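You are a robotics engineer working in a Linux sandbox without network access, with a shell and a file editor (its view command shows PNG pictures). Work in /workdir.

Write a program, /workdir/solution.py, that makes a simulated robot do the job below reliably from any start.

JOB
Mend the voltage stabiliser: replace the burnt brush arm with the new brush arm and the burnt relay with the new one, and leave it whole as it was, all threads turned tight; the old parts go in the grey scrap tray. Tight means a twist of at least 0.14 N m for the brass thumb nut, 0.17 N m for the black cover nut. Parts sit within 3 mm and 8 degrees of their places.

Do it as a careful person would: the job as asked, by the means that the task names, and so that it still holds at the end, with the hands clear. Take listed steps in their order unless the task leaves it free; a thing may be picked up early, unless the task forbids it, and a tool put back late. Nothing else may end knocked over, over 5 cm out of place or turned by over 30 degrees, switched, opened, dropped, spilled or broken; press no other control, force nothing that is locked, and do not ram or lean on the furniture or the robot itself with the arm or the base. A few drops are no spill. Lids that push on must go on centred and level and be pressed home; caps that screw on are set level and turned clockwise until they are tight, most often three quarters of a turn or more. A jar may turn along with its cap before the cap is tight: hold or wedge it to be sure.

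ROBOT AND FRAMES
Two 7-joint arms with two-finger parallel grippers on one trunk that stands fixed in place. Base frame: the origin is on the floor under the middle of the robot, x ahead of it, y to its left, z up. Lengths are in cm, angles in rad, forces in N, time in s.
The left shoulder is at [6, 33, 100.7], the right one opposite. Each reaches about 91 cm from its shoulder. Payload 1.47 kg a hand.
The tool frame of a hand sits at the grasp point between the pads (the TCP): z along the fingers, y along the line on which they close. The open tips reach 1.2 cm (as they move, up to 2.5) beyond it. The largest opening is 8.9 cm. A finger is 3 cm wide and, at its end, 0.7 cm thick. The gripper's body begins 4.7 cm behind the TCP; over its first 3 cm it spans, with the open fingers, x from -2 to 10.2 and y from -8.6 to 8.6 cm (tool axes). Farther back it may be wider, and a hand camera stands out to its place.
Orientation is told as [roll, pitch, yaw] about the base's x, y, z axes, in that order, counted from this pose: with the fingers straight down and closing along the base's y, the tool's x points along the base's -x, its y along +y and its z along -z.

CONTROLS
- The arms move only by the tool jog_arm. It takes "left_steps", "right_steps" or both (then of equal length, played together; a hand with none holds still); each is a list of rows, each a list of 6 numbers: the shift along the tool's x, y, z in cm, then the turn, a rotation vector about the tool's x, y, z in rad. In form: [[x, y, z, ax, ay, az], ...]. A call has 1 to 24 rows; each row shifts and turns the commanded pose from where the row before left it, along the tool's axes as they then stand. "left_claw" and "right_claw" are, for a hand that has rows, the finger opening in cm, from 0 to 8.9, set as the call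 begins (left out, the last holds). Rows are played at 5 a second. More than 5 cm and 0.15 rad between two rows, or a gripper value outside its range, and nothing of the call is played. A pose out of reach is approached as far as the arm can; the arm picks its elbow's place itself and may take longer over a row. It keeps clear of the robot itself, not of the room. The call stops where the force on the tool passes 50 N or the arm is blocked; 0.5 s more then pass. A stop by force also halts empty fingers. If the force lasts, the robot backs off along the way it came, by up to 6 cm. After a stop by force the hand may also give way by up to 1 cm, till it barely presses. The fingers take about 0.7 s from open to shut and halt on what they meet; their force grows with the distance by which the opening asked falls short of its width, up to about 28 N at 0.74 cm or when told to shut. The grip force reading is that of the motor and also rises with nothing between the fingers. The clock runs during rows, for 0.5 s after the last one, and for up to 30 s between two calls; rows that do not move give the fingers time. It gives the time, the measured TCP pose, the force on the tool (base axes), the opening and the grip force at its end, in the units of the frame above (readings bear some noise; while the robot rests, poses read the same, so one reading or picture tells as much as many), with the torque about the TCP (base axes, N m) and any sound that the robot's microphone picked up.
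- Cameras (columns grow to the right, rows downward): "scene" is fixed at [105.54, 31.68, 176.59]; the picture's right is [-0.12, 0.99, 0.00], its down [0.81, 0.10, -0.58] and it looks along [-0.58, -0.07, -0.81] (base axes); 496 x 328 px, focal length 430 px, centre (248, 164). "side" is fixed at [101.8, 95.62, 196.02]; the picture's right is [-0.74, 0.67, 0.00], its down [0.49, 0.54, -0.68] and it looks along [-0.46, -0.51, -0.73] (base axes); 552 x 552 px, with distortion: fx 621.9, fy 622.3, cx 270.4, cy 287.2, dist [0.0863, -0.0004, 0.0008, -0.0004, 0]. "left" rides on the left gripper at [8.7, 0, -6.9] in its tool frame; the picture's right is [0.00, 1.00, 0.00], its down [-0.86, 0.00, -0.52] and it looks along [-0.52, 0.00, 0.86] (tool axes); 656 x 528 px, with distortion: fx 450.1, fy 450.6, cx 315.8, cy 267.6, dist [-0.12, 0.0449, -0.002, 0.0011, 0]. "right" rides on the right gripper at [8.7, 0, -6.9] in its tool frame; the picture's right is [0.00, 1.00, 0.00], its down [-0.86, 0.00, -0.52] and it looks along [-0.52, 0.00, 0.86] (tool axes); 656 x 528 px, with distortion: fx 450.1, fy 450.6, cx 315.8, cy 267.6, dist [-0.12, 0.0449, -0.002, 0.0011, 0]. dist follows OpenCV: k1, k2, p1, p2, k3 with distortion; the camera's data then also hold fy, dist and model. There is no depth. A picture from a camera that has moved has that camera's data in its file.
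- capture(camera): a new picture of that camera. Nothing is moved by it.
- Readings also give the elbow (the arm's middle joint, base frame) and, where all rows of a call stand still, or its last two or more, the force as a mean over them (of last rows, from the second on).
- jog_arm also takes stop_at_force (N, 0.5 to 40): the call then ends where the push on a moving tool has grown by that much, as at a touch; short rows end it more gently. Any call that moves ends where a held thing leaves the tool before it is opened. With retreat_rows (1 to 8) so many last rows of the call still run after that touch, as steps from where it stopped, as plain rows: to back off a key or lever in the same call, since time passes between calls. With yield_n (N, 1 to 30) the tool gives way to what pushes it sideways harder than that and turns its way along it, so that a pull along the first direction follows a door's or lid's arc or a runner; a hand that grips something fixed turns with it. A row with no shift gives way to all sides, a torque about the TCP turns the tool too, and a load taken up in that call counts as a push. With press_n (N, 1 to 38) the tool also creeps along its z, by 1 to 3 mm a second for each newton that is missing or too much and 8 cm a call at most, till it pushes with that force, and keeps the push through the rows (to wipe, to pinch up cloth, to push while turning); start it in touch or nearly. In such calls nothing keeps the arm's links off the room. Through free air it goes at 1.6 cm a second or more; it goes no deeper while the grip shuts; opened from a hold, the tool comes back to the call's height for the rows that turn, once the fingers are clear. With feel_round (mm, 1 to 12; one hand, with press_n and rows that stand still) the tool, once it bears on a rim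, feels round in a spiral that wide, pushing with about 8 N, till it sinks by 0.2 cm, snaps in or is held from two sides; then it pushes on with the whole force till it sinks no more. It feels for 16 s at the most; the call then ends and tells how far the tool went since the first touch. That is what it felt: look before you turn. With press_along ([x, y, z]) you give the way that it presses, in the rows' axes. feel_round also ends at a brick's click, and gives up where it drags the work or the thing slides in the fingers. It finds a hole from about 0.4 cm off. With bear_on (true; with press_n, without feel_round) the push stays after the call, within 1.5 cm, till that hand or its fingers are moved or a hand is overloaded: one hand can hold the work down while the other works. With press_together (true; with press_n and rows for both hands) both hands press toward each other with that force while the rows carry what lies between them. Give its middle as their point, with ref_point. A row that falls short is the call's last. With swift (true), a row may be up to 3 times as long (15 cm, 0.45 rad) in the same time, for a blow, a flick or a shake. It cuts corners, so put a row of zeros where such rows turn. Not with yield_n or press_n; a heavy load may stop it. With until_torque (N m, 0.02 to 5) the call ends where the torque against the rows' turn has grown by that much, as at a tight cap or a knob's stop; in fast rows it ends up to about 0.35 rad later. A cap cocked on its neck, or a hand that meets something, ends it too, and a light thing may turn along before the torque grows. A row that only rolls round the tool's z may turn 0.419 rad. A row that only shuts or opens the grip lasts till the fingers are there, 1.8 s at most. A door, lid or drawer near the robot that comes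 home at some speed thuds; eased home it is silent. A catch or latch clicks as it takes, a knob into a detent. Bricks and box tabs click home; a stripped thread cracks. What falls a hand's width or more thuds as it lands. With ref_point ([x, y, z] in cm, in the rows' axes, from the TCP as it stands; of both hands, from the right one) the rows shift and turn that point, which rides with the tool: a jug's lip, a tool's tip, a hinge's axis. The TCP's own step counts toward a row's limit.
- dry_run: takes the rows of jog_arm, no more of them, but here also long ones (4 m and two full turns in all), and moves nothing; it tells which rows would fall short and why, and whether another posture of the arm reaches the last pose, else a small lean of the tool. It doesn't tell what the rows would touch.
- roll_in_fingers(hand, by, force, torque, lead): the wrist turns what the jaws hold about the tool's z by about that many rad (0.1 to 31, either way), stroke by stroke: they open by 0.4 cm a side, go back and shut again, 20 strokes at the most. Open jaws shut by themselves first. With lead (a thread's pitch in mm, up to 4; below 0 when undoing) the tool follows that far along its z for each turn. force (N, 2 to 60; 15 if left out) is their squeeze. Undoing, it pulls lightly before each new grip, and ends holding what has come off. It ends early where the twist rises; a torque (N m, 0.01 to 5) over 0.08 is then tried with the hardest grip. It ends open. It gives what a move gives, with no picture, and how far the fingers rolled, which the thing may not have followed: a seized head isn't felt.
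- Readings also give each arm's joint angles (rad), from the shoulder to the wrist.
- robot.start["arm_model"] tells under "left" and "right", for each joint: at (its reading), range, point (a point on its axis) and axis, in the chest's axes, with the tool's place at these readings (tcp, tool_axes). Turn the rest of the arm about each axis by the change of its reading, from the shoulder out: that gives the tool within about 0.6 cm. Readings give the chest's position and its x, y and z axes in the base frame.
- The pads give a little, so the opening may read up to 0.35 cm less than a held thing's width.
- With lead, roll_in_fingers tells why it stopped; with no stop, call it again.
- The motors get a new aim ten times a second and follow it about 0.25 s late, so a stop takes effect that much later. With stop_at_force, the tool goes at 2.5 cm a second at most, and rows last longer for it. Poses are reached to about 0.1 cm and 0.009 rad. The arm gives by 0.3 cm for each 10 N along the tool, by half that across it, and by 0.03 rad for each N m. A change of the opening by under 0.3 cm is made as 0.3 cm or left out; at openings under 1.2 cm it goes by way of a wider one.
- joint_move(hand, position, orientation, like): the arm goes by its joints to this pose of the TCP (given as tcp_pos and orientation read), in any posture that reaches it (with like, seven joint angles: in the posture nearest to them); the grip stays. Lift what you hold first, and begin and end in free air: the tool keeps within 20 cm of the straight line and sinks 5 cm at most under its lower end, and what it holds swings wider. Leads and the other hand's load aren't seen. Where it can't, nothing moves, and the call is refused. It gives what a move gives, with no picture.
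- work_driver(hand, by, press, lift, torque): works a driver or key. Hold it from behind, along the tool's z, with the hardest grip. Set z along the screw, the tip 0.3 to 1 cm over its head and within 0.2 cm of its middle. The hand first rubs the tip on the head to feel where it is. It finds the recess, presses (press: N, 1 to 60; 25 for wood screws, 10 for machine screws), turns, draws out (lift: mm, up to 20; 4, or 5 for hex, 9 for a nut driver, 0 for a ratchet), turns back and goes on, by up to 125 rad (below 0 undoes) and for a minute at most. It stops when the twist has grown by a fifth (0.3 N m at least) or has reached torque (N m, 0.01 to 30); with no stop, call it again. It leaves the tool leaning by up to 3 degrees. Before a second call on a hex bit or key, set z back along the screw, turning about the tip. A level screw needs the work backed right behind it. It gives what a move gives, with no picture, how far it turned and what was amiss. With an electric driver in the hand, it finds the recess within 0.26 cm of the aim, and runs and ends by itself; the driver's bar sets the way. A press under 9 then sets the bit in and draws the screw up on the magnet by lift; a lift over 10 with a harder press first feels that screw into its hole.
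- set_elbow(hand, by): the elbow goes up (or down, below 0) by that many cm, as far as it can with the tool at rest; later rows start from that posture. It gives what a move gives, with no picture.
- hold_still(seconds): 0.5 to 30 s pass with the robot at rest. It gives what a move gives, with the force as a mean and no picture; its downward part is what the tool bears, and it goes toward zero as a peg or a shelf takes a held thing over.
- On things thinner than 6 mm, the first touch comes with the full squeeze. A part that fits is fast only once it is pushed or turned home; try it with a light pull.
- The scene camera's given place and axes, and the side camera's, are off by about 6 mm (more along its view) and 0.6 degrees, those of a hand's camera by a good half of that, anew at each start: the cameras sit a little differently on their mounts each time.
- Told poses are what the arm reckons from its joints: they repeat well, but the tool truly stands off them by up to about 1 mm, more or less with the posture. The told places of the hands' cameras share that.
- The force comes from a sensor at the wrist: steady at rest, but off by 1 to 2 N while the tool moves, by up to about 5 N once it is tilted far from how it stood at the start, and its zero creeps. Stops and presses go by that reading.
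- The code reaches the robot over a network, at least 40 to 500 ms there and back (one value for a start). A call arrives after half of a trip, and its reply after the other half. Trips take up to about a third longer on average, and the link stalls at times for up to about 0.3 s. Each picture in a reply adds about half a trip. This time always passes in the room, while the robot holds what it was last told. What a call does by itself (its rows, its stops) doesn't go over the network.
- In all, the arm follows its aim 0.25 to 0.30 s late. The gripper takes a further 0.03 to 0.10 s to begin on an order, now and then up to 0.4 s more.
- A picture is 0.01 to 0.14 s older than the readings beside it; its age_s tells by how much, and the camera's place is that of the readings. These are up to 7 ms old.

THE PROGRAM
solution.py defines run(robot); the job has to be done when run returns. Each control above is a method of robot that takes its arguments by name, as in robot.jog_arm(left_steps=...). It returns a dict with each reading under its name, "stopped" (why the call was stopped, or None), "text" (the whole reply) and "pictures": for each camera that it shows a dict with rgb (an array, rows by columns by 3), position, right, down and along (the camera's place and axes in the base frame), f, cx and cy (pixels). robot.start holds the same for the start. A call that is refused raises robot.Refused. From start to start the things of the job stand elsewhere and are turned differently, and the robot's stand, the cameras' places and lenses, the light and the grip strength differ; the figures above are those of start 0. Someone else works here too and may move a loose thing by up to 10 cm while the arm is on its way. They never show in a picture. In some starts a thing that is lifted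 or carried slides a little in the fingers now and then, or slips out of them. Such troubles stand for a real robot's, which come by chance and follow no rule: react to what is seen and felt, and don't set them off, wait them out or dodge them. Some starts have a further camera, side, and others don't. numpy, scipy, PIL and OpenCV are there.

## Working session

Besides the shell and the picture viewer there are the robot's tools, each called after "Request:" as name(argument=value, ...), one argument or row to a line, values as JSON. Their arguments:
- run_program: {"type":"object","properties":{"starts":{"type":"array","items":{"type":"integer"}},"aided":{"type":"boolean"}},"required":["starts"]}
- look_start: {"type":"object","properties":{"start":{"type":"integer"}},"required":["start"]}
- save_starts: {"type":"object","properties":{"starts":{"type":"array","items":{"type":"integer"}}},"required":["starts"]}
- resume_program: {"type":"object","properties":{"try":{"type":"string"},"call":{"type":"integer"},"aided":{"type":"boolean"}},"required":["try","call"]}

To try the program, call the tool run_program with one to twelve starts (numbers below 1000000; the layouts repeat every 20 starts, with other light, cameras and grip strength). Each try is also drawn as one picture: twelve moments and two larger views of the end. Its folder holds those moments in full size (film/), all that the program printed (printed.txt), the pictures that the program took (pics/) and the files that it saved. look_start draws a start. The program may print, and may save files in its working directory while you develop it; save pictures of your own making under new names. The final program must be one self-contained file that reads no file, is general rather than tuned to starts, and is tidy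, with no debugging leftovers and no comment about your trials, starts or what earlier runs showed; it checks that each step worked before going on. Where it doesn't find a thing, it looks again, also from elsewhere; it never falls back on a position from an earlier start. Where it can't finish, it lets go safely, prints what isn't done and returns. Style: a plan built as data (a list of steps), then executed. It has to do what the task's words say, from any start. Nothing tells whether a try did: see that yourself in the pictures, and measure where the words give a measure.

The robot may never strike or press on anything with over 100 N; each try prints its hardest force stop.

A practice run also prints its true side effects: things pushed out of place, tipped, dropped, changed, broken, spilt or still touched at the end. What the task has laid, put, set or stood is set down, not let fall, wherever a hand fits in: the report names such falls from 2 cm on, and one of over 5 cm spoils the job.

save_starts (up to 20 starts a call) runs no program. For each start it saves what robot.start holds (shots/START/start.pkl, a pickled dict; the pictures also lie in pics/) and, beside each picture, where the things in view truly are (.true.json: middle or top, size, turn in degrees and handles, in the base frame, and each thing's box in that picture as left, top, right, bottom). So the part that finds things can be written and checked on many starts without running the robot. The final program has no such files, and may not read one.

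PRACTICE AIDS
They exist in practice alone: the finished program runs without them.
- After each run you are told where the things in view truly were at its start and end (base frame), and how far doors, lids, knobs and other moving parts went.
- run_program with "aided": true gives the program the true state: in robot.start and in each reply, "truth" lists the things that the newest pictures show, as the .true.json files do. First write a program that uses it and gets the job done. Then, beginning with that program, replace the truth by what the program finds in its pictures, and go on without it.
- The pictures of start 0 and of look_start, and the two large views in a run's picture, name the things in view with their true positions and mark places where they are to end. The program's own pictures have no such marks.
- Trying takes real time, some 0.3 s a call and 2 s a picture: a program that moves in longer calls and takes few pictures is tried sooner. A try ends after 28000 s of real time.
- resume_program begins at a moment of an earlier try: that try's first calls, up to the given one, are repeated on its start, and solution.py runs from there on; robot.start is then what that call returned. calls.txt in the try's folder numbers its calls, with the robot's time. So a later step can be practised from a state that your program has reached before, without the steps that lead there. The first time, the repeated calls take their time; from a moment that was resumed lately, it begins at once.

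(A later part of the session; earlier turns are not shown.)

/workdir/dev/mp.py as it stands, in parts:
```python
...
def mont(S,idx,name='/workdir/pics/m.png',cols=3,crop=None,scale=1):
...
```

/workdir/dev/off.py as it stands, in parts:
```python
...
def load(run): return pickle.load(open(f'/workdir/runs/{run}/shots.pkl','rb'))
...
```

View /workdir/pics/m.png

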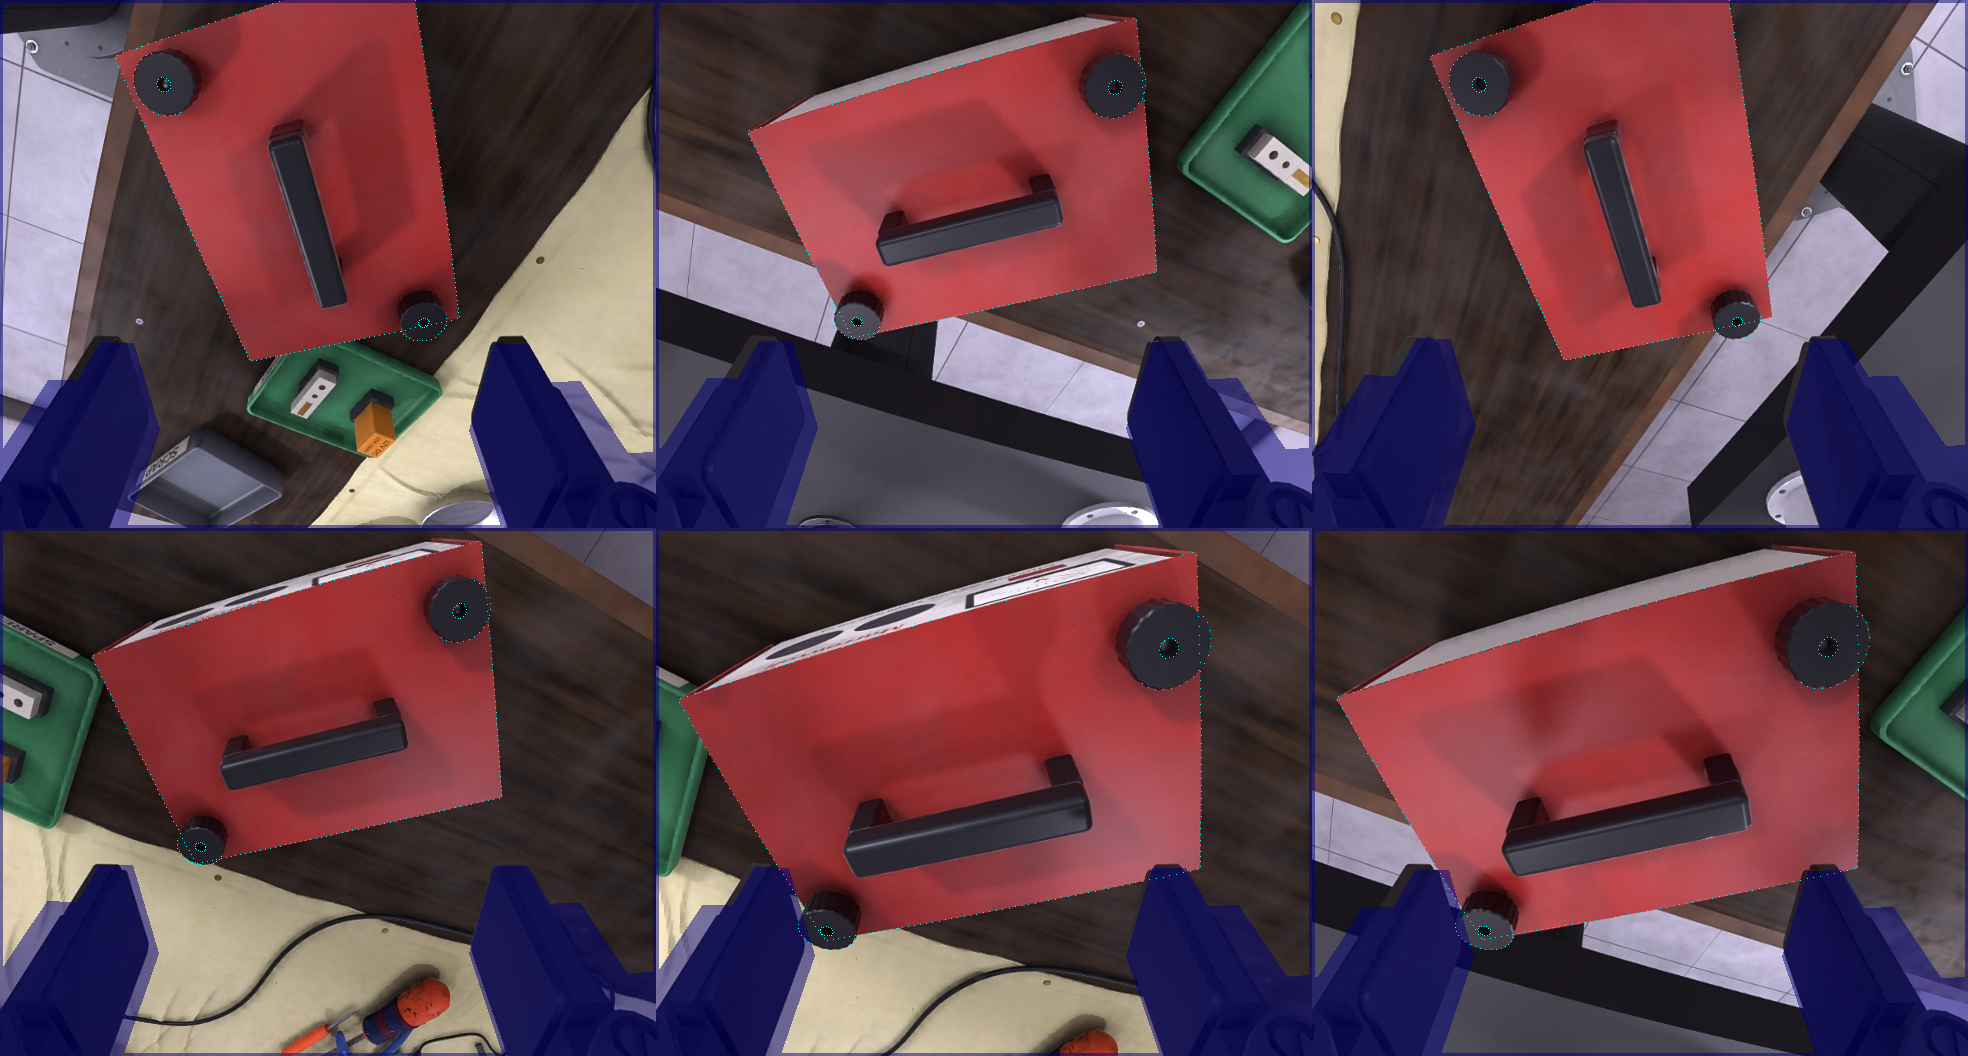

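```bash
cd /workdir; ls; ls dev runs; cat dev/hdr.py dev/kin.py dev/vis.py
```

```text
dev
pics
runs
shots
solution.py
start0
dev:
base.py
e1.py
e2.py
e3.py
e4.py
e5.py
e6.py
e7.py
g1.py
hdr.py
kin.py
mont.py
mounts.pkl
mp.py
off.py
t.py
vis.py

runs:
002_start0
003_start0
004_start0
005_start0
006_start0
007_start0
007_start21
007_start4
007_start42
007_start68
007_start97
008_start3
import cv2
import numpy as np
from scipy.ndimage import gaussian_filter1d
from scipy.spatial.transform import Rotation
def rot(v):
    """Rotation matrix of a rotation vector."""
    return cv2.Rodrigues(np.asarray(v, float))[0]


def rotvec(R):
    return Rotation.from_matrix(R).as_rotvec()


def rot_z(a):
    c, s = np.cos(a), np.sin(a)
    return np.array([[c, -s, 0], [s, c, 0], [0, 0, 1.0]])


def wrap(a):
    return (a + np.pi) % (2 * np.pi) - np.pi


class Linkage:
    """Kinematics of one arm, from the robot's own arm model."""

    def __init__(self, model, chest):
        self.at = np.array(model["at"])
        self.limits = np.array(model["range"])
        self.points = np.array(model["point"]) + chest
        self.axes = np.array(model["axis"])
        self.axes /= np.linalg.norm(self.axes, axis=1)[:, None]
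        self.tcp = np.array(model["tcp"]) + chest
        self.tool = np.array(model["tool_axes"]).T
        self.shoulder = self.points[0]
        self.sign = np.sign(self.axes[0, 2])

    def forward(self, q):
        R, t, points, axes = np.eye(3), np.zeros(3), [], []
        for p, a, d in zip(self.points, self.axes, np.asarray(q) - self.at):
            points.append(R @ p + t)
            axes.append(R @ a)
            step = rot(a * d)
            t = t + R @ (p - step @ p)
            R = R @ step
        return R @ self.tcp + t, R @ self.tool, np.array(points), np.array(axes)

    def solve(self, p, R, swivel=0.0):
        """Joint angles for a pose with the elbow up, or None where there are none."""
        wrist = p - 24.7 * R[:, 2] - self.shoulder
        q = np.array([self.sign * np.arctan2(wrist[1], wrist[0]), 0.3, swivel, 1.9, 0, 1.1, 0])
        lean = np.arctan2(R[:2, 2] @ wrist[:2] / np.linalg.norm(wrist[:2]), -R[2, 2])
        q[5] += lean
        _, now, _, axes = self.forward(q)
        q[6] = np.arctan2(np.cross(now[:, 0], R[:, 0]) @ axes[6], now[:, 0] @ R[:, 0])
        free = [0, 1, 3, 4, 5, 6]
        for _ in range(40):
            at, now, points, axes = self.forward(q)
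            error = np.r_[(p - at) / 30, cv2.Rodrigues(R @ now.T)[0].ravel()]
            if np.abs(error).max() < 5e-4:
                q[6] = wrap(q[6])
                inside = (q > self.limits[:, 0] + 0.04) & (q < self.limits[:, 1] - 0.04)
                return q if inside.all() else None
            J = np.c_[np.cross(axes, at - points) / 30, axes][free].T
            q[free] += np.clip(np.linalg.solve(J.T @ J + 1e-4 * np.eye(6), J.T @ error), -0.4, 0.4)
            q[3] = min(q[3], 2.6)
        return None
class Pose:
    """A rigid frame in the base frame: its origin p and its axes R."""

    def __init__(self, p, R=None):
        self.p = np.array(p, float)
        self.R = np.eye(3) if R is None else np.array(R, float)

    def __matmul__(self, other):
        if isinstance(other, Pose):
            return Pose(self @ other.p, self.R @ other.R)
        return np.asarray(other, float) @ self.R.T + self.p

    def inverse(self):
        return Pose(-self.R.T @ self.p, self.R.T)

    def shifted(self, by):
        return Pose(self.p + by, self.R)

    def raised(self, by):
        return self.shifted([0, 0, by])

    def at_height(self, z):
        return self.raised(z - self.p[2])

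    def nudged(self, step):
        """The frame after a small shift and turn along its own axes."""
        return Pose(self @ step[:3], self.R @ rot(step[3:]))

    @property
    def yaw(self):
        return np.arctan2(self.R[1, 0], self.R[0, 0])

    @property
    def tilt(self):
        return np.arccos(np.clip(self.R[2, 2], -1, 1))


def upright(x, y, z, yaw=0.0):
    return Pose([x, y, z], rot_z(yaw))


def ramp(value, low, high):
    return np.clip((value - low) / (high - low), 0, 1)


def cue_picture(name, rgb):
    """How much each pixel looks like a material, from 0 to 1."""
    r, g, b = cv2.split(rgb)
    total = r + g + b + 40
    warm, yellow = (r - g) / total, (g - b) / total
    if name == "red":
        return ramp(warm - 1.5 * np.maximum(yellow, 0), 0.06, 0.28)
    if name == "green":
        return ramp(np.minimum(-warm, yellow + 0.06), 0.02, 0.13)
    if name == "yellow":
        return ramp(np.minimum(yellow, 2 * warm + 0.12), 0.07, 0.2)
    if name == "brown":
        return ramp(warm + yellow, 0.08, 0.26)
    if name == "cool":
        return ramp((b - r) / total, -0.14, 0.1) * ramp(-warm, 0.14, 0.06)
    if name == "white":
        return ramp(np.log(np.minimum(np.minimum(r, g), b) + 8), 3.9, 5.3)
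    raise KeyError(name)


class View:
    """One picture with its camera; `mount` is the camera's shared mounting correction."""

    def __init__(self, picture, mount=None, tool=None, opening=None):
        self.rgb = np.asarray(picture["rgb"], np.float32)
        axes = np.array([picture[k] for k in ("right", "down", "along")], float).T
        u, _, vt = np.linalg.svd(axes)
        self.told = Pose(picture["position"], u @ vt)
        self.focal = np.array([picture["f"], picture.get("fy", picture["f"])])
        self.centre = np.array([picture["cx"], picture["cy"]])
        self.dist = np.array(picture.get("dist", np.zeros(5)), float)
        self.mount = np.zeros(6) if mount is None else mount
        self.tool = tool
        self.cues = {}
        self.clear = np.zeros(self.rgb.shape[:2], np.uint8)
        self.clear[3:-3, 3:-3] = 1
        if tool is not None:
            for side in (-1, 1):
                for corners in finger_blocks(opening, side):
                    self.hide(tool @ corners)

    @property
    def camera(self):
        return self.told.nudged(self.mount)

    def hide(self, corners):
        """Leaves out the part of the picture that a convex body covers."""
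        pixels = np.clip(self.project(corners), -2000, 2000).astype(np.int32)
        cv2.fillConvexPoly(self.clear, cv2.convexHull(pixels), 0)

    def project(self, points, camera=None):
        camera = camera or self.camera
        local = (points - camera.p) @ camera.R
        depth = np.maximum(local[..., 2], 0.5)
        x, y = np.clip(local[..., 0] / depth, -1.3, 1.3), np.clip(local[..., 1] / depth, -1.3, 1.3)
        k1, k2, p1, p2, k3 = self.dist
        r2 = x * x + y * y
        gain = 1 + r2 * (k1 + r2 * (k2 + r2 * k3))
        bent = [x * gain + 2 * p1 * x * y + p2 * (r2 + 2 * x * x),
                y * gain + 2 * p2 * x * y + p1 * (r2 + 2 * y * y)]
        return np.stack(bent, -1) * self.focal + self.centre

    def on_level(self, pixels, z):
        """Where the rays of some pixels meet a level plane."""
        flat = ((np.asarray(pixels, float) - self.centre) / self.focal).reshape(-1, 1, 2)
        flat = cv2.undistortPoints(flat, np.eye(3), self.dist).reshape(-1, 2)
        camera = self.camera
        rays = np.c_[flat, np.ones(len(flat))] @ camera.R.T
        return camera.p + rays * ((z - camera.p[2]) / np.minimum(rays[:, 2], -1e-3))[:, None]

    def cue(self, name):
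        if name not in self.cues:
            self.cues[name] = cue_picture(name, cv2.GaussianBlur(self.rgb, (0, 0), 0.8))
        return self.cues[name]

    def sample(self, picture, pixels):
        grid = pixels.reshape(-1, 2).astype(np.float32)
        grid = np.pad(grid, ((0, -len(grid) % 1024), (0, 0))).reshape(-1, 1024, 2)
        values = cv2.remap(picture, grid, None, cv2.INTER_LINEAR, borderMode=cv2.BORDER_REPLICATE)
        values = values.reshape(-1, *picture.shape[2:])[:pixels.size // 2]
        return values.reshape(pixels.shape[:-1] + picture.shape[2:])

    def sees(self, pixels):
        return self.sample(self.clear, pixels) > 0


def block(x, y, z):
    """The eight corners of a box that is given by its three ranges."""
    return np.array([[a, b, c] for a in x for b in y for c in z], float)


def tip_reach(opening):
    """How far the finger tips stand beyond the TCP."""
    return float(np.interp(opening, [0, 1.3, 2.3, 3.5, 5, 7, 8.9], [2.5, 2.55, 2.56, 2.5, 2.33, 1.9, 1.25]))


def finger_blocks(opening, side):
    """Convex bodies, in tool axes, that enclose one finger and its link."""
    tip, inner = tip_reach(opening), opening / 2
    pad = block((-1.6, 1.6), side * (inner + np.array([-0.05, 0.8])), (tip + 0.1, tip - 4.2))
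    back = block((-1.6, 1.6), side * (inner + np.array([0.3, 1.5])), (tip - 1.2, tip - 4.2))
    joint = block((-1.9, 1.9), side * (inner + np.array([0.3, 2.3])), (tip - 3.3, tip - 4.2))
    link = block((-1.9, 1.9), side * (inner + np.array([0.3, 4.6])), (-4.7,))
    return pad, back, np.r_[joint, link]


class Outline:
    """Sample points on a thing's edges, each with its tangent and the side that is outside.

    `cue` names the material that lies inside the edge ("-name": outside it; "": any
    contrast). An edge with `facing` counts only while that direction faces the camera.
    """

    def __init__(self, *pieces):
        self.points, self.tangents, self.outward, self.facing, self.cue = (
            np.concatenate(column) for column in zip(*pieces))


def edge(a, b, outward, cue="", facing=(0, 0, 0), gap=0.25):
    a, b = np.array(a, float), np.array(b, float)
    length = np.linalg.norm(b - a)
    count = max(3, int(length / gap))
    margin = min(0.12, 0.2 * length) / length
    points = a + np.linspace(margin, 1 - margin, count)[:, None] * (b - a)
    repeat = lambda v: np.tile(np.array(v, float), (count, 1))
    return points, repeat((b - a) / length), repeat(outward), repeat(facing), np.array([cue] * count, object)


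def rectangle(x, y, z, cue="", gap=0.25, corner=0.0):
    (x0, x1), (y0, y1) = x, y
    return [edge((x0 + corner, y0, z), (x1 - corner, y0, z), (0, -1, 0), cue, gap=gap),
            edge((x0 + corner, y1, z), (x1 - corner, y1, z), (0, 1, 0), cue, gap=gap),
            edge((x0, y0 + corner, z), (x0, y1 - corner, z), (-1, 0, 0), cue, gap=gap),
            edge((x1, y0 + corner, z), (x1, y1 - corner, z), (1, 0, 0), cue, gap=gap)]


def circle(x, y, z, radius, cue="", count=32, facing=0.0):
    """A level circle; with `facing` 1 only its near half counts, with -1 its far half."""
    a = np.arange(count) * 2 * np.pi / count
    outward = np.c_[np.cos(a), np.sin(a), 0 * a]
    return ([x, y, z] + radius * outward, np.c_[-np.sin(a), np.cos(a), 0 * a], outward,
            facing * outward, np.array([cue] * count, object))


def facing_camera(view, outline, pose):
    towards = pose.inverse() @ view.camera.p - outline.points
    return np.sum(towards * outline.facing, 1) >= 0


def trace(view, outline, pose, reach):
    """Looks across each visible edge sample for the edge in the picture.

    Gives the samples' indices, the pixels found, the normals and the edges' strengths.
    """
    pixels = view.project(pose @ outline.points)
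    index = np.flatnonzero(facing_camera(view, outline, pose) & view.sees(pixels))
    if not len(index):
        return index, np.zeros((0, 2)), np.zeros((0, 2)), np.zeros(0)
    points, pixels, cues = outline.points[index], pixels[index], outline.cue[index]
    along = view.project(pose @ (points + 0.05 * outline.tangents[index])) - pixels
    along /= np.linalg.norm(along, axis=1)[:, None] + 1e-9
    normals = along[:, ::-1] * [1, -1]
    outside = view.project(pose @ (points + 0.05 * outline.outward[index])) - pixels
    normals *= np.where(np.sum(normals * outside, 1) < 0, -1, 1)[:, None]
    offsets = np.arange(-reach - 2, reach + 2.01, 0.5)
    grid = pixels[:, None] + offsets[:, None] * normals[:, None]
    colours = sum(view.sample(view.rgb, grid + k * along[:, None]) for k in (-1.3, 0, 1.3)) / 3
    colours = gaussian_filter1d(colours, 1.2, axis=1)
    slope = np.linalg.norm(colours[:, 2:] - colours[:, :-2], axis=2)
    strength = slope / (np.linalg.norm(colours[:, 1:-1], axis=2) + 60)
    merit = np.minimum(strength, 0.1) + 0.1 * strength
    for cue in set(cues) - {""}:
        rows = np.flatnonzero(cues == cue)
        values = view.sample(view.cue(cue.lstrip("-")), grid[rows]) * (-1 if cue[0] == "-" else 1)
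        values = np.pad(values, ((0, 0), (3, 3)), mode="edge")
        merit[rows] *= 0.25 + 1.5 * np.clip(values[:, :-8] - values[:, 8:], -0.16, 0.5)
    peak = np.zeros_like(slope, bool)
    peak[:, 1:-1] = (slope[:, 1:-1] > slope[:, :-2]) & (slope[:, 1:-1] >= slope[:, 2:])
    inner = offsets[1:-1]
    merit *= peak * (np.abs(inner) <= reach) * view.sees(grid[:, 1:-1]) / (1 + (inner / reach) ** 2)
    best = np.clip(merit.argmax(1), 1, len(inner) - 2)
    rows = np.arange(len(index))
    before, top, after = (slope[rows, best + k] for k in (-1, 0, 1))
    shift = inner[best] + 0.25 * np.clip((before - after) / np.minimum(before - 2 * top + after, -1e-6), -1, 1)
    weight = ramp(strength[rows, best], 0.008, 0.04) * (merit[rows, best] > 0)
    return index, pixels + shift[:, None] * normals, normals, weight


def fit(views, outline, pose, free=(0, 1, 5), reaches=(8, 5, 3, 2), calibrate=False, carried=None):
    """Moves an outline onto the edges in the views.

    `free` lists the shifts (0 to 2) and turns (3 to 5) that may change, along the thing's axes or
    those of `carried`. With `calibrate` the views' camera mount is corrected along with it.
    Gives the pose and the share of the visible edge samples that then lie on an edge.
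    """
    free = list(free)
    axes = np.eye(3) if carried is None else pose.R.T @ carried
    count = len(free) + 6 * calibrate
    scale = np.where(np.r_[free, np.arange(6 * calibrate)] < 3, 1.0, 0.05)

    def moved(x):
        step = np.zeros(6)
        step[free] = x[:len(free)]
        return pose.nudged(np.r_[axes @ step[:3], axes @ step[3:]])

    def misses(x):
        thing = moved(x)
        return np.concatenate([
            np.sum(normals * (view.project(thing @ outline.points[index], view.told.nudged(
                view.mount + (x[-6:] if calibrate else 0))) - found), 1)
            for view, (index, found, normals, _) in zip(views, traces)])

    for reach in reaches:
        traces = [trace(view, outline, pose, reach) for view in views]
        strength = np.concatenate([t[3] for t in traces])
        if strength.sum() < 6:
            return pose, 0.0
        base = misses(np.zeros(count))
        J = np.array([(misses(step) - base) / 1e-3 for step in np.diag(scale) * 1e-3]).T
        x = np.zeros(count)
        for spread in np.geomspace(reach, max(0.4, reach / 6), 6):
            weight = strength / (1 + ((base + J @ x) / spread) ** 2) ** 2
            x = -np.linalg.solve(J.T @ (J * weight[:, None]) + 2.0 * np.eye(count), J.T @ (weight * base))
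        pose = moved(x * scale)
        if calibrate:
            views[0].mount += (x * scale)[-6:]
    return pose, float(np.mean(np.minimum(2 * strength, 1) * (np.abs(base + J @ x) < 1.2)))


def search(view, outline, seed, span, step, yaws, keep=3):
    """The likeliest upright poses near a seed, from the materials on both sides of the edges."""
    shifts = np.arange(-span, span + step / 2, step)
    shifts = np.array([[x, y, 0] for x in shifts for y in shifts])
    cued = np.flatnonzero(outline.cue != "")
    cued = cued[np.linspace(0, len(cued) - 1, min(len(cued), 70)).astype(int)]
    points, outward, cues = outline.points[cued], outline.outward[cued], outline.cue[cued]
    camera, found = view.camera, []
    for yaw in yaws:
        pose = Pose(seed.p, rot_z(yaw) @ seed.R)
        sides = view.project((pose @ np.array([points - 0.7 * step * outward, points + 0.7 * step * outward]))
                             + shifts[:, None, None], camera)
        seen = view.sees(sides).all(1) & facing_camera(view, outline, pose)[cued]
        score = np.zeros(len(shifts))
        for cue in set(cues):
            rows = cues == cue
            values = view.sample(view.cue(cue.lstrip("-")), sides[:, :, rows])
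            score += ((values[:, 0] - values[:, 1]) * seen[:, rows]).sum(1) * (-1 if cue[0] == "-" else 1)
        score /= np.maximum(seen.sum(1), 0.6 * len(cued))
        found += [(score[k], pose.shifted(shifts[k])) for k in np.argsort(-score)[:keep]]
    chosen = []
    for score, pose in sorted(found, key=lambda f: -f[0]):
        if all(np.linalg.norm(pose.p - c.p) > 2.5 * step or abs(wrap(pose.yaw - c.yaw)) > 0.4 for _, c in chosen):
            chosen.append((score, pose))
        if len(chosen) == keep:
            break
    return chosen
```

```bash
cd /workdir/dev; cat base.py off.py g1.py
```

```text
import numpy as np, pickle, cv2
from scipy.spatial.transform import Rotation as Rot
R0=np.diag([-1.,1,-1])
def rpy2R(o): return Rot.from_euler('xyz',o).as_matrix()@R0
def down(yaw,pitch=0.): return Rot.from_euler('z',yaw).as_matrix()@Rot.from_euler('y',pitch).as_matrix()@R0
class Dev:
    def __init__(s,robot):
        s.r=robot; s.last=robot.start; s.n=0; s.shots=[]; s.truth={}
        s.note(robot.start)
    def note(s,rep):
        if 'left_tcp_pos' in rep: s.last=rep
        t=rep.get('truth')
        if t:
            if isinstance(t,dict): t=t.get('things',t)
            s.rawtruth=t
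        return rep
    def pose(s,h):
        return np.array(s.last[h+'_tcp_pos'],float),rpy2R(s.last[h+'_orientation'])
    def show(s,h,tag=''):
        l=s.last
        f=lambda v:','.join(map(str,v))
        print(tag,'t',l['time'],h[0],f(l[h+'_tcp_pos']),'o',f(l[h+'_orientation']),'F',f(l[h+'_contact_force']),'T',f(l[h+'_wrist_torque']),'w',l[h+'_width'],'J7',l[h+'_joint angles'][6],(l['stopped'] or '')[:70])
    def rows(s,h,p,R,step=4.5,rstep=0.14):
        p0,Ra=s.pose(h)
        if R is None: R=Ra
        rv=Rot.from_matrix(Ra.T@R).as_rotvec()
        n=int(max(1,np.ceil(np.linalg.norm(p-p0)/step),np.ceil(np.linalg.norm(rv)/rstep)))
        out=[];Rc=Ra
        for i in range(n):
            out.append([*map(float,Rc.T@(p-p0)/n),*map(float,rv/n)])
            Rc=Rc@Rot.from_rotvec(rv/n).as_matrix()
        return out
    def jog(s,h,rows,claw=None,**kw):
        if claw is not None: kw[h+'_claw']=float(claw)
        return s.note(s.r.jog_arm(**{h+'_steps':rows},**kw))
    def move(s,h,p,R=None,claw=None,step=4.5,**kw):
        rows=s.rows(h,np.array(p,float),R,step)
        for i in range(0,len(rows),24):
            rep=s.jog(h,rows[i:i+24],claw,**kw)
            if rep['stopped']: break
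        return rep
    def claw(s,h,w,n=1): return s.jog(h,[[0]*6]*n,w)
    def cap(s,cam,tag=''):
        rep=s.note(s.r.capture(camera=cam))
        pic=rep['pictures'][cam]
        d=dict(pic=pic,tag=tag,cam=cam,truth=rep.get('truth'),state={k:v for k,v in s.last.items() if k not in('pictures','text','truth','arm_model')})
        s.shots.append(d)
        return pic
    def dump(s,name='shots.pkl'): pickle.dump(s.shots,open(name,'wb'))
    def look(s,h,target,yaw,dist,pitch=0.,tag=''):
        R=down(yaw,pitch)
        c=np.array(target)-R@np.array([-0.517,0,0.856])*dist
        s.move(h,c-R@np.array([8.7,0,-6.9]),R)
        if np.linalg.norm(s.pose(h)[0]-(c-R@np.array([8.7,0,-6.9])))>1: s.show(h,tag); short(s.last)
        return s.cap(h,tag)
def find(tr,name):
    return [t for t in tr if t['name']==name]
def short(rep):
    skip=('left_','right_','chest','time')
    print('  >>',' | '.join(l for l in rep['text'].split('\n') if not l.startswith(skip)))
def ptruth(rep,names=None):
    for t in rep.get('truth') or []:
        if t['name'] in ('soldering iron cord','large screwdriver','white solvent dish','steel parts dish'): continue
        if names is None or any(n in t['name'] for n in names): print('     T',t['name'],t.get('centre'),t.get('yaw'),t.get('tilt'),t.get('foot_top_z'))

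import time
T0=time.time()
def rt(): return round(time.time()-T0,1)
def roll(d,h,a,claw=None,lead=0.,step=0.418,**kw):
    n=int(np.ceil(abs(a)/step))
    return d.jog(h,[[0,0,lead*a/n/(2*np.pi),0,0,a/n]]*n,claw,**kw)
def room(d,h):
    j=d.last[h+'_joint angles'][6]
    s=-1 if h=='left' else 1
    return 2.9-s*j, -2.9-s*j
def toyaw(d,h,yaw):
    cur=d.last[h+'_orientation'][2]
    a=-((yaw-cur+np.pi)%(2*np.pi)-np.pi)
    hi,lo=room(d,h)
    if a>hi+0.1: a-=2*np.pi
    if a<lo-0.1: a+=2*np.pi
    if abs(a)>0.02: roll(d,h,a)
def orbit(d,h,P,yaws,dist,pitch,tag):
    for y in yaws:
        toyaw(d,h,y); d.look(h,P,y,dist,pitch,tag)
import pickle,time,glob,sys
for f in ('hdr.py','kin.py','vis.py'): exec(open('/workdir/dev/'+f).read())
from PIL import Image,ImageDraw
np.set_printoptions(precision=3,suppress=True,linewidth=160)
R0=np.diag([-1.,1,-1])
def load(run): return pickle.load(open(f'/workdir/runs/{run}/shots.pkl','rb'))
def mkview(s,mount=None):
    h=s['cam']; st=s['state']
    if h not in('left','right'): return View(s['pic'])
    tool=Pose(st[h+'_tcp_pos'],Rotation.from_euler('xyz',st[h+'_orientation']).as_matrix()@R0)
    return View(s['pic'],mount,tool,st[h+'_width'])
def tru(shots,name):
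    for s in shots:
        for t in s['truth'] or []:
            if t['name']==name: return t
def draw(view,items,scale=1,crop=None,found=False):
    im=np.clip(view.rgb,0,255).astype(np.uint8).copy()
    im[view.clear==0]=im[view.clear==0]//2+np.array([0,0,60],np.uint8)
    x0,y0=0,0
    if crop is not None:
        if np.isscalar(crop):
            o,p=items[0]; c=view.project(p@o.points.mean(0)); x0,y0=int(np.clip(c[0]-crop/2,0,im.shape[1]-crop)),int(np.clip(c[1]-crop/2,0,im.shape[0]-crop)); crop=(x0,y0,x0+crop,y0+crop)
        x0,y0=crop[:2]; im=im[crop[1]:crop[3],crop[0]:crop[2]]
    im=cv2.resize(im,None,fx=scale,fy=scale,interpolation=cv2.INTER_CUBIC if scale>=1 else cv2.INTER_AREA)
    for o,p in items:
        px=view.project(p@o.points)[facing_camera(view,o,p)]
        for x,y in (px-[x0,y0]+0.5)*scale-0.5: cv2.circle(im,(int(round(x)),int(round(y))),1 if scale>1.5 else 0,(0,255,255),-1)
    return im
def sheet(ims,cols,name='/workdir/pics/m.png',labels=None):
    h=max(i.shape[0] for i in ims);w=max(i.shape[1] for i in ims)
    W=Image.new('RGB',(w*cols,h*((len(ims)+cols-1)//cols)))
    for k,i in enumerate(ims):
        im=Image.fromarray(i)
        if labels: ImageDraw.Draw(im).text((3,3),str(labels[k]),fill=(255,255,0))
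        W.paste(im,(k%cols*w,k//cols*h))
    W.save(name)
def fitgeom(views,make,g,pose,free=(0,1,5),reaches=(6,4,3,2,2),calibrate=False,fixed=()):
    """fits the dimensions g (dict) of make(**g) too"""
    from scipy.optimize import least_squares
    keys=[k for k in g if k not in fixed]; free=list(free); g=dict(g)
    for reach in reaches:
        o=make(**g); tr=[trace(v,o,pose,reach) for v in views]; n=len(o.points)
        def un(x):
            gg={**g,**{k:g[k]+d for k,d in zip(keys,x)}}
            st=np.zeros(6); st[free]=x[len(keys):len(keys)+len(free)]
            return gg,pose.nudged(st)
        def res(x):
            gg,p=un(x); pts=make(**gg).points
            if len(pts)!=n: pts=o.points
            return np.concatenate([w*np.sum(nn*(v.project(p@pts[i],v.told.nudged(v.mount+(x[-6:] if calibrate else 0)))-f),1) for v,(i,f,nn,w) in zip(views,tr)]+[x*0.5])
        r=least_squares(res,np.zeros(len(keys)+len(free)+6*calibrate),loss='cauchy',f_scale=max(.4,reach/6),diff_step=None)
        g,pose=un(r.x)
        if calibrate: views[0].mount+=r.x[-6:]
    return {k:round(float(v),3) for k,v in g.items()},pose,np.median(np.abs(r.fun))
from off import *
def cover(L,W,nu,nv,nz,nr,hr):
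    return Outline(*rectangle((-L,L),(-W,W),9.0,'red',gap=0.29),*[circle(s*nu,s*nv,nz,nr,'-red',facing=-1) for s in(1,-1)],*[circle(s*nu,s*nv,nz,hr,'',16) for s in(1,-1)])
M={}
for s in (0,4,21,42,68,97):
    A=load(f'007_start{s}'); t=tru(A,'voltage stabiliser'); m=np.zeros(6)
    V=[mkview(a,m) for a in A if a['tag']=='cal']
    g=dict(L=8.55,W=6.1,nu=7.0,nv=4.0,nz=10.6,nr=1.15,hr=0.27)
    p=upright(*t['centre'][:2],76,np.radians(t['yaw'])); t0=time.time()
    p,q=fit(V,cover(**g),p,reaches=(20,12,8,5,3,2),calibrate=True)
    print(s,p.p-t['centre'],np.degrees(p.yaw)-t['yaw'],q,m,time.time()-t0)
    print('   single',[ (fit([v],cover(**g),p,reaches=(3,2))[0].p-p.p)[:2] for v in V])
    g,p,e=fitgeom(V,cover,g,p,calibrate=True); print('   ',g,e,m)
    M[s]=m
    if s==68: sheet([draw(v,[(cover(**g),p)]) for v in V],3)
pickle.dump(M,open('mounts.pkl','wb'))
```

View /workdir/start0/pics/000_scene.png

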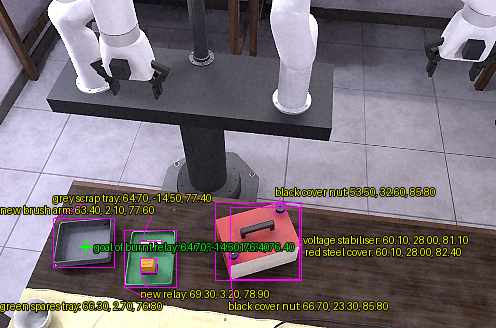

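```bash
cd /workdir/dev; cat e7.py; cat mp.py; python -c "
from off import *
for r in ['005_start0','006_start0','007_start0','007_start21']:
    A=load(r); print(r,[(i,a['cam'][0],a['tag']) for i,a in enumerate(A)])
A=load('007_start0')
for t in A[0]['truth']: print(t)
"
```

```text
def canon(d,K,h,p,R):
    q=K[h].solve(np.array(p,float),R)
    if q is None: print('no ik',h,p); return False
    o=Rot.from_matrix(R@R0).as_euler('xyz')
    try:
        r=d.note(d.r.joint_move(hand=h,position=[float(x) for x in p],orientation=[float(x) for x in o],like=[float(x) for x in q]))
    except d.r.Refused as e:
        print('refused',h,e); return False
    return True
def tilted(az,t,roll):
    return rot_z(az)@rot([0,-t,0])@R0@rot_z(roll)
def run(robot):
    d=Dev(robot); st=robot.start
    K={h:Linkage(st['arm_model'][h],np.array(st['chest position'])) for h in('left','right')}
    Y=np.radians(-90); C=np.array([52.,20.,10.])
    B=lambda u,v,z: C+rot_z(Y)@np.array([u,v,z])
    canon(d,K,'right',[45,-22,102],down(0.8)); d.claw('right',0.0,2)
    first=True
    for name,yl in (('i',Y),('ii',Y-np.pi/2)):
        canon(d,K,'left',B(4.8,-0.8,83.3),down(yl)); d.claw('left',2.2,2)
        for appr in (0,-45,-90):
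          for t in (30,45,60,75):
            out=[]
            for rl in (0,90,180,-90):
                az=Y+np.radians(appr)+np.pi
                R=tilted(az,np.radians(t),np.radians(rl))
                tip=B(7.3,-5.8,84.8); p=tip-2.5*R[:,2]
                pre=p-20*R[:,2]
                p0,Ra=d.pose('right')
                rows=[[*map(float,Ra.T@(pre-p0)),*map(float,rotvec(Ra.T@R))]]+[[0,0,1.0,0,0,0]]*23
                try: r=robot.dry_run(right_steps=rows)
                except robot.Refused as e: out.append('ref '+str(e)[:50]); continue
                if first: print(r.keys(), r['text']); first=False
                out.append(r['text'].replace('\n','|'))
            open('dry.txt','a').write(f'{name} {appr} {t}\n'+'\n'.join('    '+o for o in out)+'\n')
    canon(d,K,'right',[30,-50,105],down(-1.2))
    h='left'
    rng=np.random.default_rng(0)
    for mode in ('plain','dither'):
      for k in range(5):
        tgt=np.array([55,25,95.])+rng.uniform(-5,5,3)*[1,1,0.3]
        d.move(h,tgt,down(-1.5)); errs=[np.round(d.pose(h)[0]-tgt,2).tolist()]
        for i in range(4):
            p,R=d.pose(h); e=R.T@(tgt-p)
            if mode=='plain': d.jog(h,[[*map(float,e),0,0,0]])
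            else:
                rows=[[*map(float,e),0,0,0]]; prev=np.zeros(3)
                for j,a in enumerate((0.3,0.25,0.2,0.15,0.1,0.05,0)):
                    cur=a*(-1)**j*np.array([1,1,0.]); rows.append([*map(float,cur-prev),0,0,0]); prev=cur
                d.jog(h,rows)
            errs.append(np.round(d.pose(h)[0]-tgt,2).tolist())
        print(mode,errs)
    p0=d.pose(h)[0]; out=[]
    for i in range(12):
        d.jog(h,[[0,0,0.15,0,0,0]]); out.append(np.round(d.pose(h)[0]-p0,2).tolist())
    print(out)
import pickle,sys
from PIL import Image,ImageDraw
def mont(S,idx,name='/workdir/pics/m.png',cols=3,crop=None,scale=1):
    if isinstance(S,str): S=pickle.load(open(S,'rb'))
    ims=[]
    for i in idx:
        im=Image.fromarray(S[i]['pic']['rgb'])
        if crop: im=im.crop(crop)
        if scale!=1: im=im.resize((int(im.width*scale),int(im.height*scale)),Image.BICUBIC)
        ImageDraw.Draw(im).text((3,3),f"{i} {S[i]['tag']}",fill=(255,255,0)); ims.append(im)
    w,h=ims[0].size
    W=Image.new('RGB',(w*cols,h*((len(ims)+cols-1)//cols)))
    for k,im in enumerate(ims): W.paste(im,(k%cols*w,k//cols*h))
    W.save(name)
005_start0 [(0, 'l', 'over'), (1, 'l', 'handle'), (2, 'l', 'lifted'), (3, 'l', 'S'), (4, 'l', 'S'), (5, 'l', 'S'), (6, 'l', 'S'), (7, 'l', 'S'), (8, 'l', 'S'), (9, 'l', 'S'), (10, 's', 'S')]
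006_start0 [(0, 'l', 'above brass'), (1, 'l', 'at brass'), (2, 'l', 'brass off'), (3, 'l', 'held brass'), (4, 'l', 'held brass'), (5, 'l', 'above arm'), (6, 'l', 'at arm'), (7, 'l', 'grip arm'), (8, 'l', 'held burnt brush'), (9, 'l', 'held burnt brush'), (10, 'l', 'above relay'), (11, 'l', 'at relay'), (12, 'l', 'relay out'), (13, 'l', 'held burnt relay'), (14, 'l', 'held burnt relay'), (15, 'l', 'old'), (16, 'l', 'old'), (17, 'l', 'old'), (18, 'l', 'old'), (19, 'l', 'old'), (20, 'l', 'empty'), (21, 'l', 'empty'), (22, 'l', 'empty'), (23, 'l', 'empty'), (24, 'l', 'empty'), (25, 'l', 'empty'), (26, 'r', 'G'), (27, 'r', 'G'), (28, 'r', 'G'), (29, 'r', 'G'), (30, 'r', 'G'), (31, 'r', 'G'), (32, 'r', 'G')]
007_start0 [(0, 'r', 'survey'), (1, 'l', 'survey'), (2, 's', 'survey'), (3, 'r', 'scrap'), (4, 'r', 'tray'), (5, 'r', 'tray'), (6, 'l', 'cal'), (7, 'l', 'cal'), (8, 'l', 'cal'), (9, 'l', 'cal'), (10, 'l', 'cal'), (11, 'l', 'cal')]
007_start21 [(0, 'r', 'survey'), (1, 'l', 'survey'), (2, 's', 'survey'), (3, 'r', 'scrap'), (4, 'r', 'tray'), (5, 'r', 'tray'), (6, 'l', 'cal'), (7, 'l', 'cal'), (8, 'l', 'cal'), (9, 'l', 'cal'), (10, 'l', 'cal'), (11, 'l', 'cal')]
{'name': 'voltage stabiliser', 'centre': [60.1, 28.0, 81.1], 'size': [16.4, 12.0, 10.2], 'yaw': -65.0, 'tilt': 0, 'foot_top_z': [76.0, 86.2]}
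{'name': 'new brush arm', 'centre': [63.4, 2.1, 77.6], 'size': [4.9, 1.6, 1.6], 'yaw': -81.0, 'tilt': 0, 'foot_top_z': [76.8, 78.4]}
{'name': 'red steel cover', 'centre': [60.1, 28.0, 82.4], 'size': [17.1, 12.2, 11.2], 'yaw': -65.0, 'tilt': 0, 'foot_top_z': [76.8, 88.0]}
{'name': 'new relay', 'centre': [69.3, 3.2, 78.9], 'size': [2.8, 2.1, 4.1], 'yaw': -81.0, 'tilt': 0, 'foot_top_z': [76.9, 81.0]}
{'name': 'black cover nut', 'centre': [66.7, 23.3, 85.8], 'size': [2.4, 2.3, 1.6], 'yaw': -65.0, 'tilt': 0, 'foot_top_z': [85.0, 86.6]}
{'name': 'black cover nut', 'centre': [53.5, 32.6, 85.8], 'size': [2.4, 2.3, 1.6], 'yaw': -65.0, 'tilt': 0, 'foot_top_z': [85.0, 86.6]}
{'name': 'scrap', 'top': [64.7, -14.5, 76.4], 'size': [12.4, 10.4], 'yaw': -77.0}
{'name': 'grey scrap tray', 'centre': [64.7, -14.5, 77.4], 'size': [13.0, 11.0, 2.8], 'yaw': -77.0, 'tilt': 0, 'foot_top_z': [76.0, 78.8]}
{'name': 'green spares tray', 'centre': [66.3, 2.7, 76.8], 'size': [11.0, 14.0, 1.6], 'yaw': -81.0, 'tilt': 0, 'foot_top_z': [76.0, 77.6]}
```

```bash
cd /workdir/dev; python -c "
from mp import *
mont('/workdir/runs/005_start0/shots.pkl',[3,4,5,6,7,8],'/workdir/pics/a.png',3)
mont('/workdir/runs/006_start0/shots.pkl',[0,1,2,3,5,6,7,8,10,11,14,28],'/workdir/pics/b.png',4,scale=0.75)
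"
```

```text
(no output)
```

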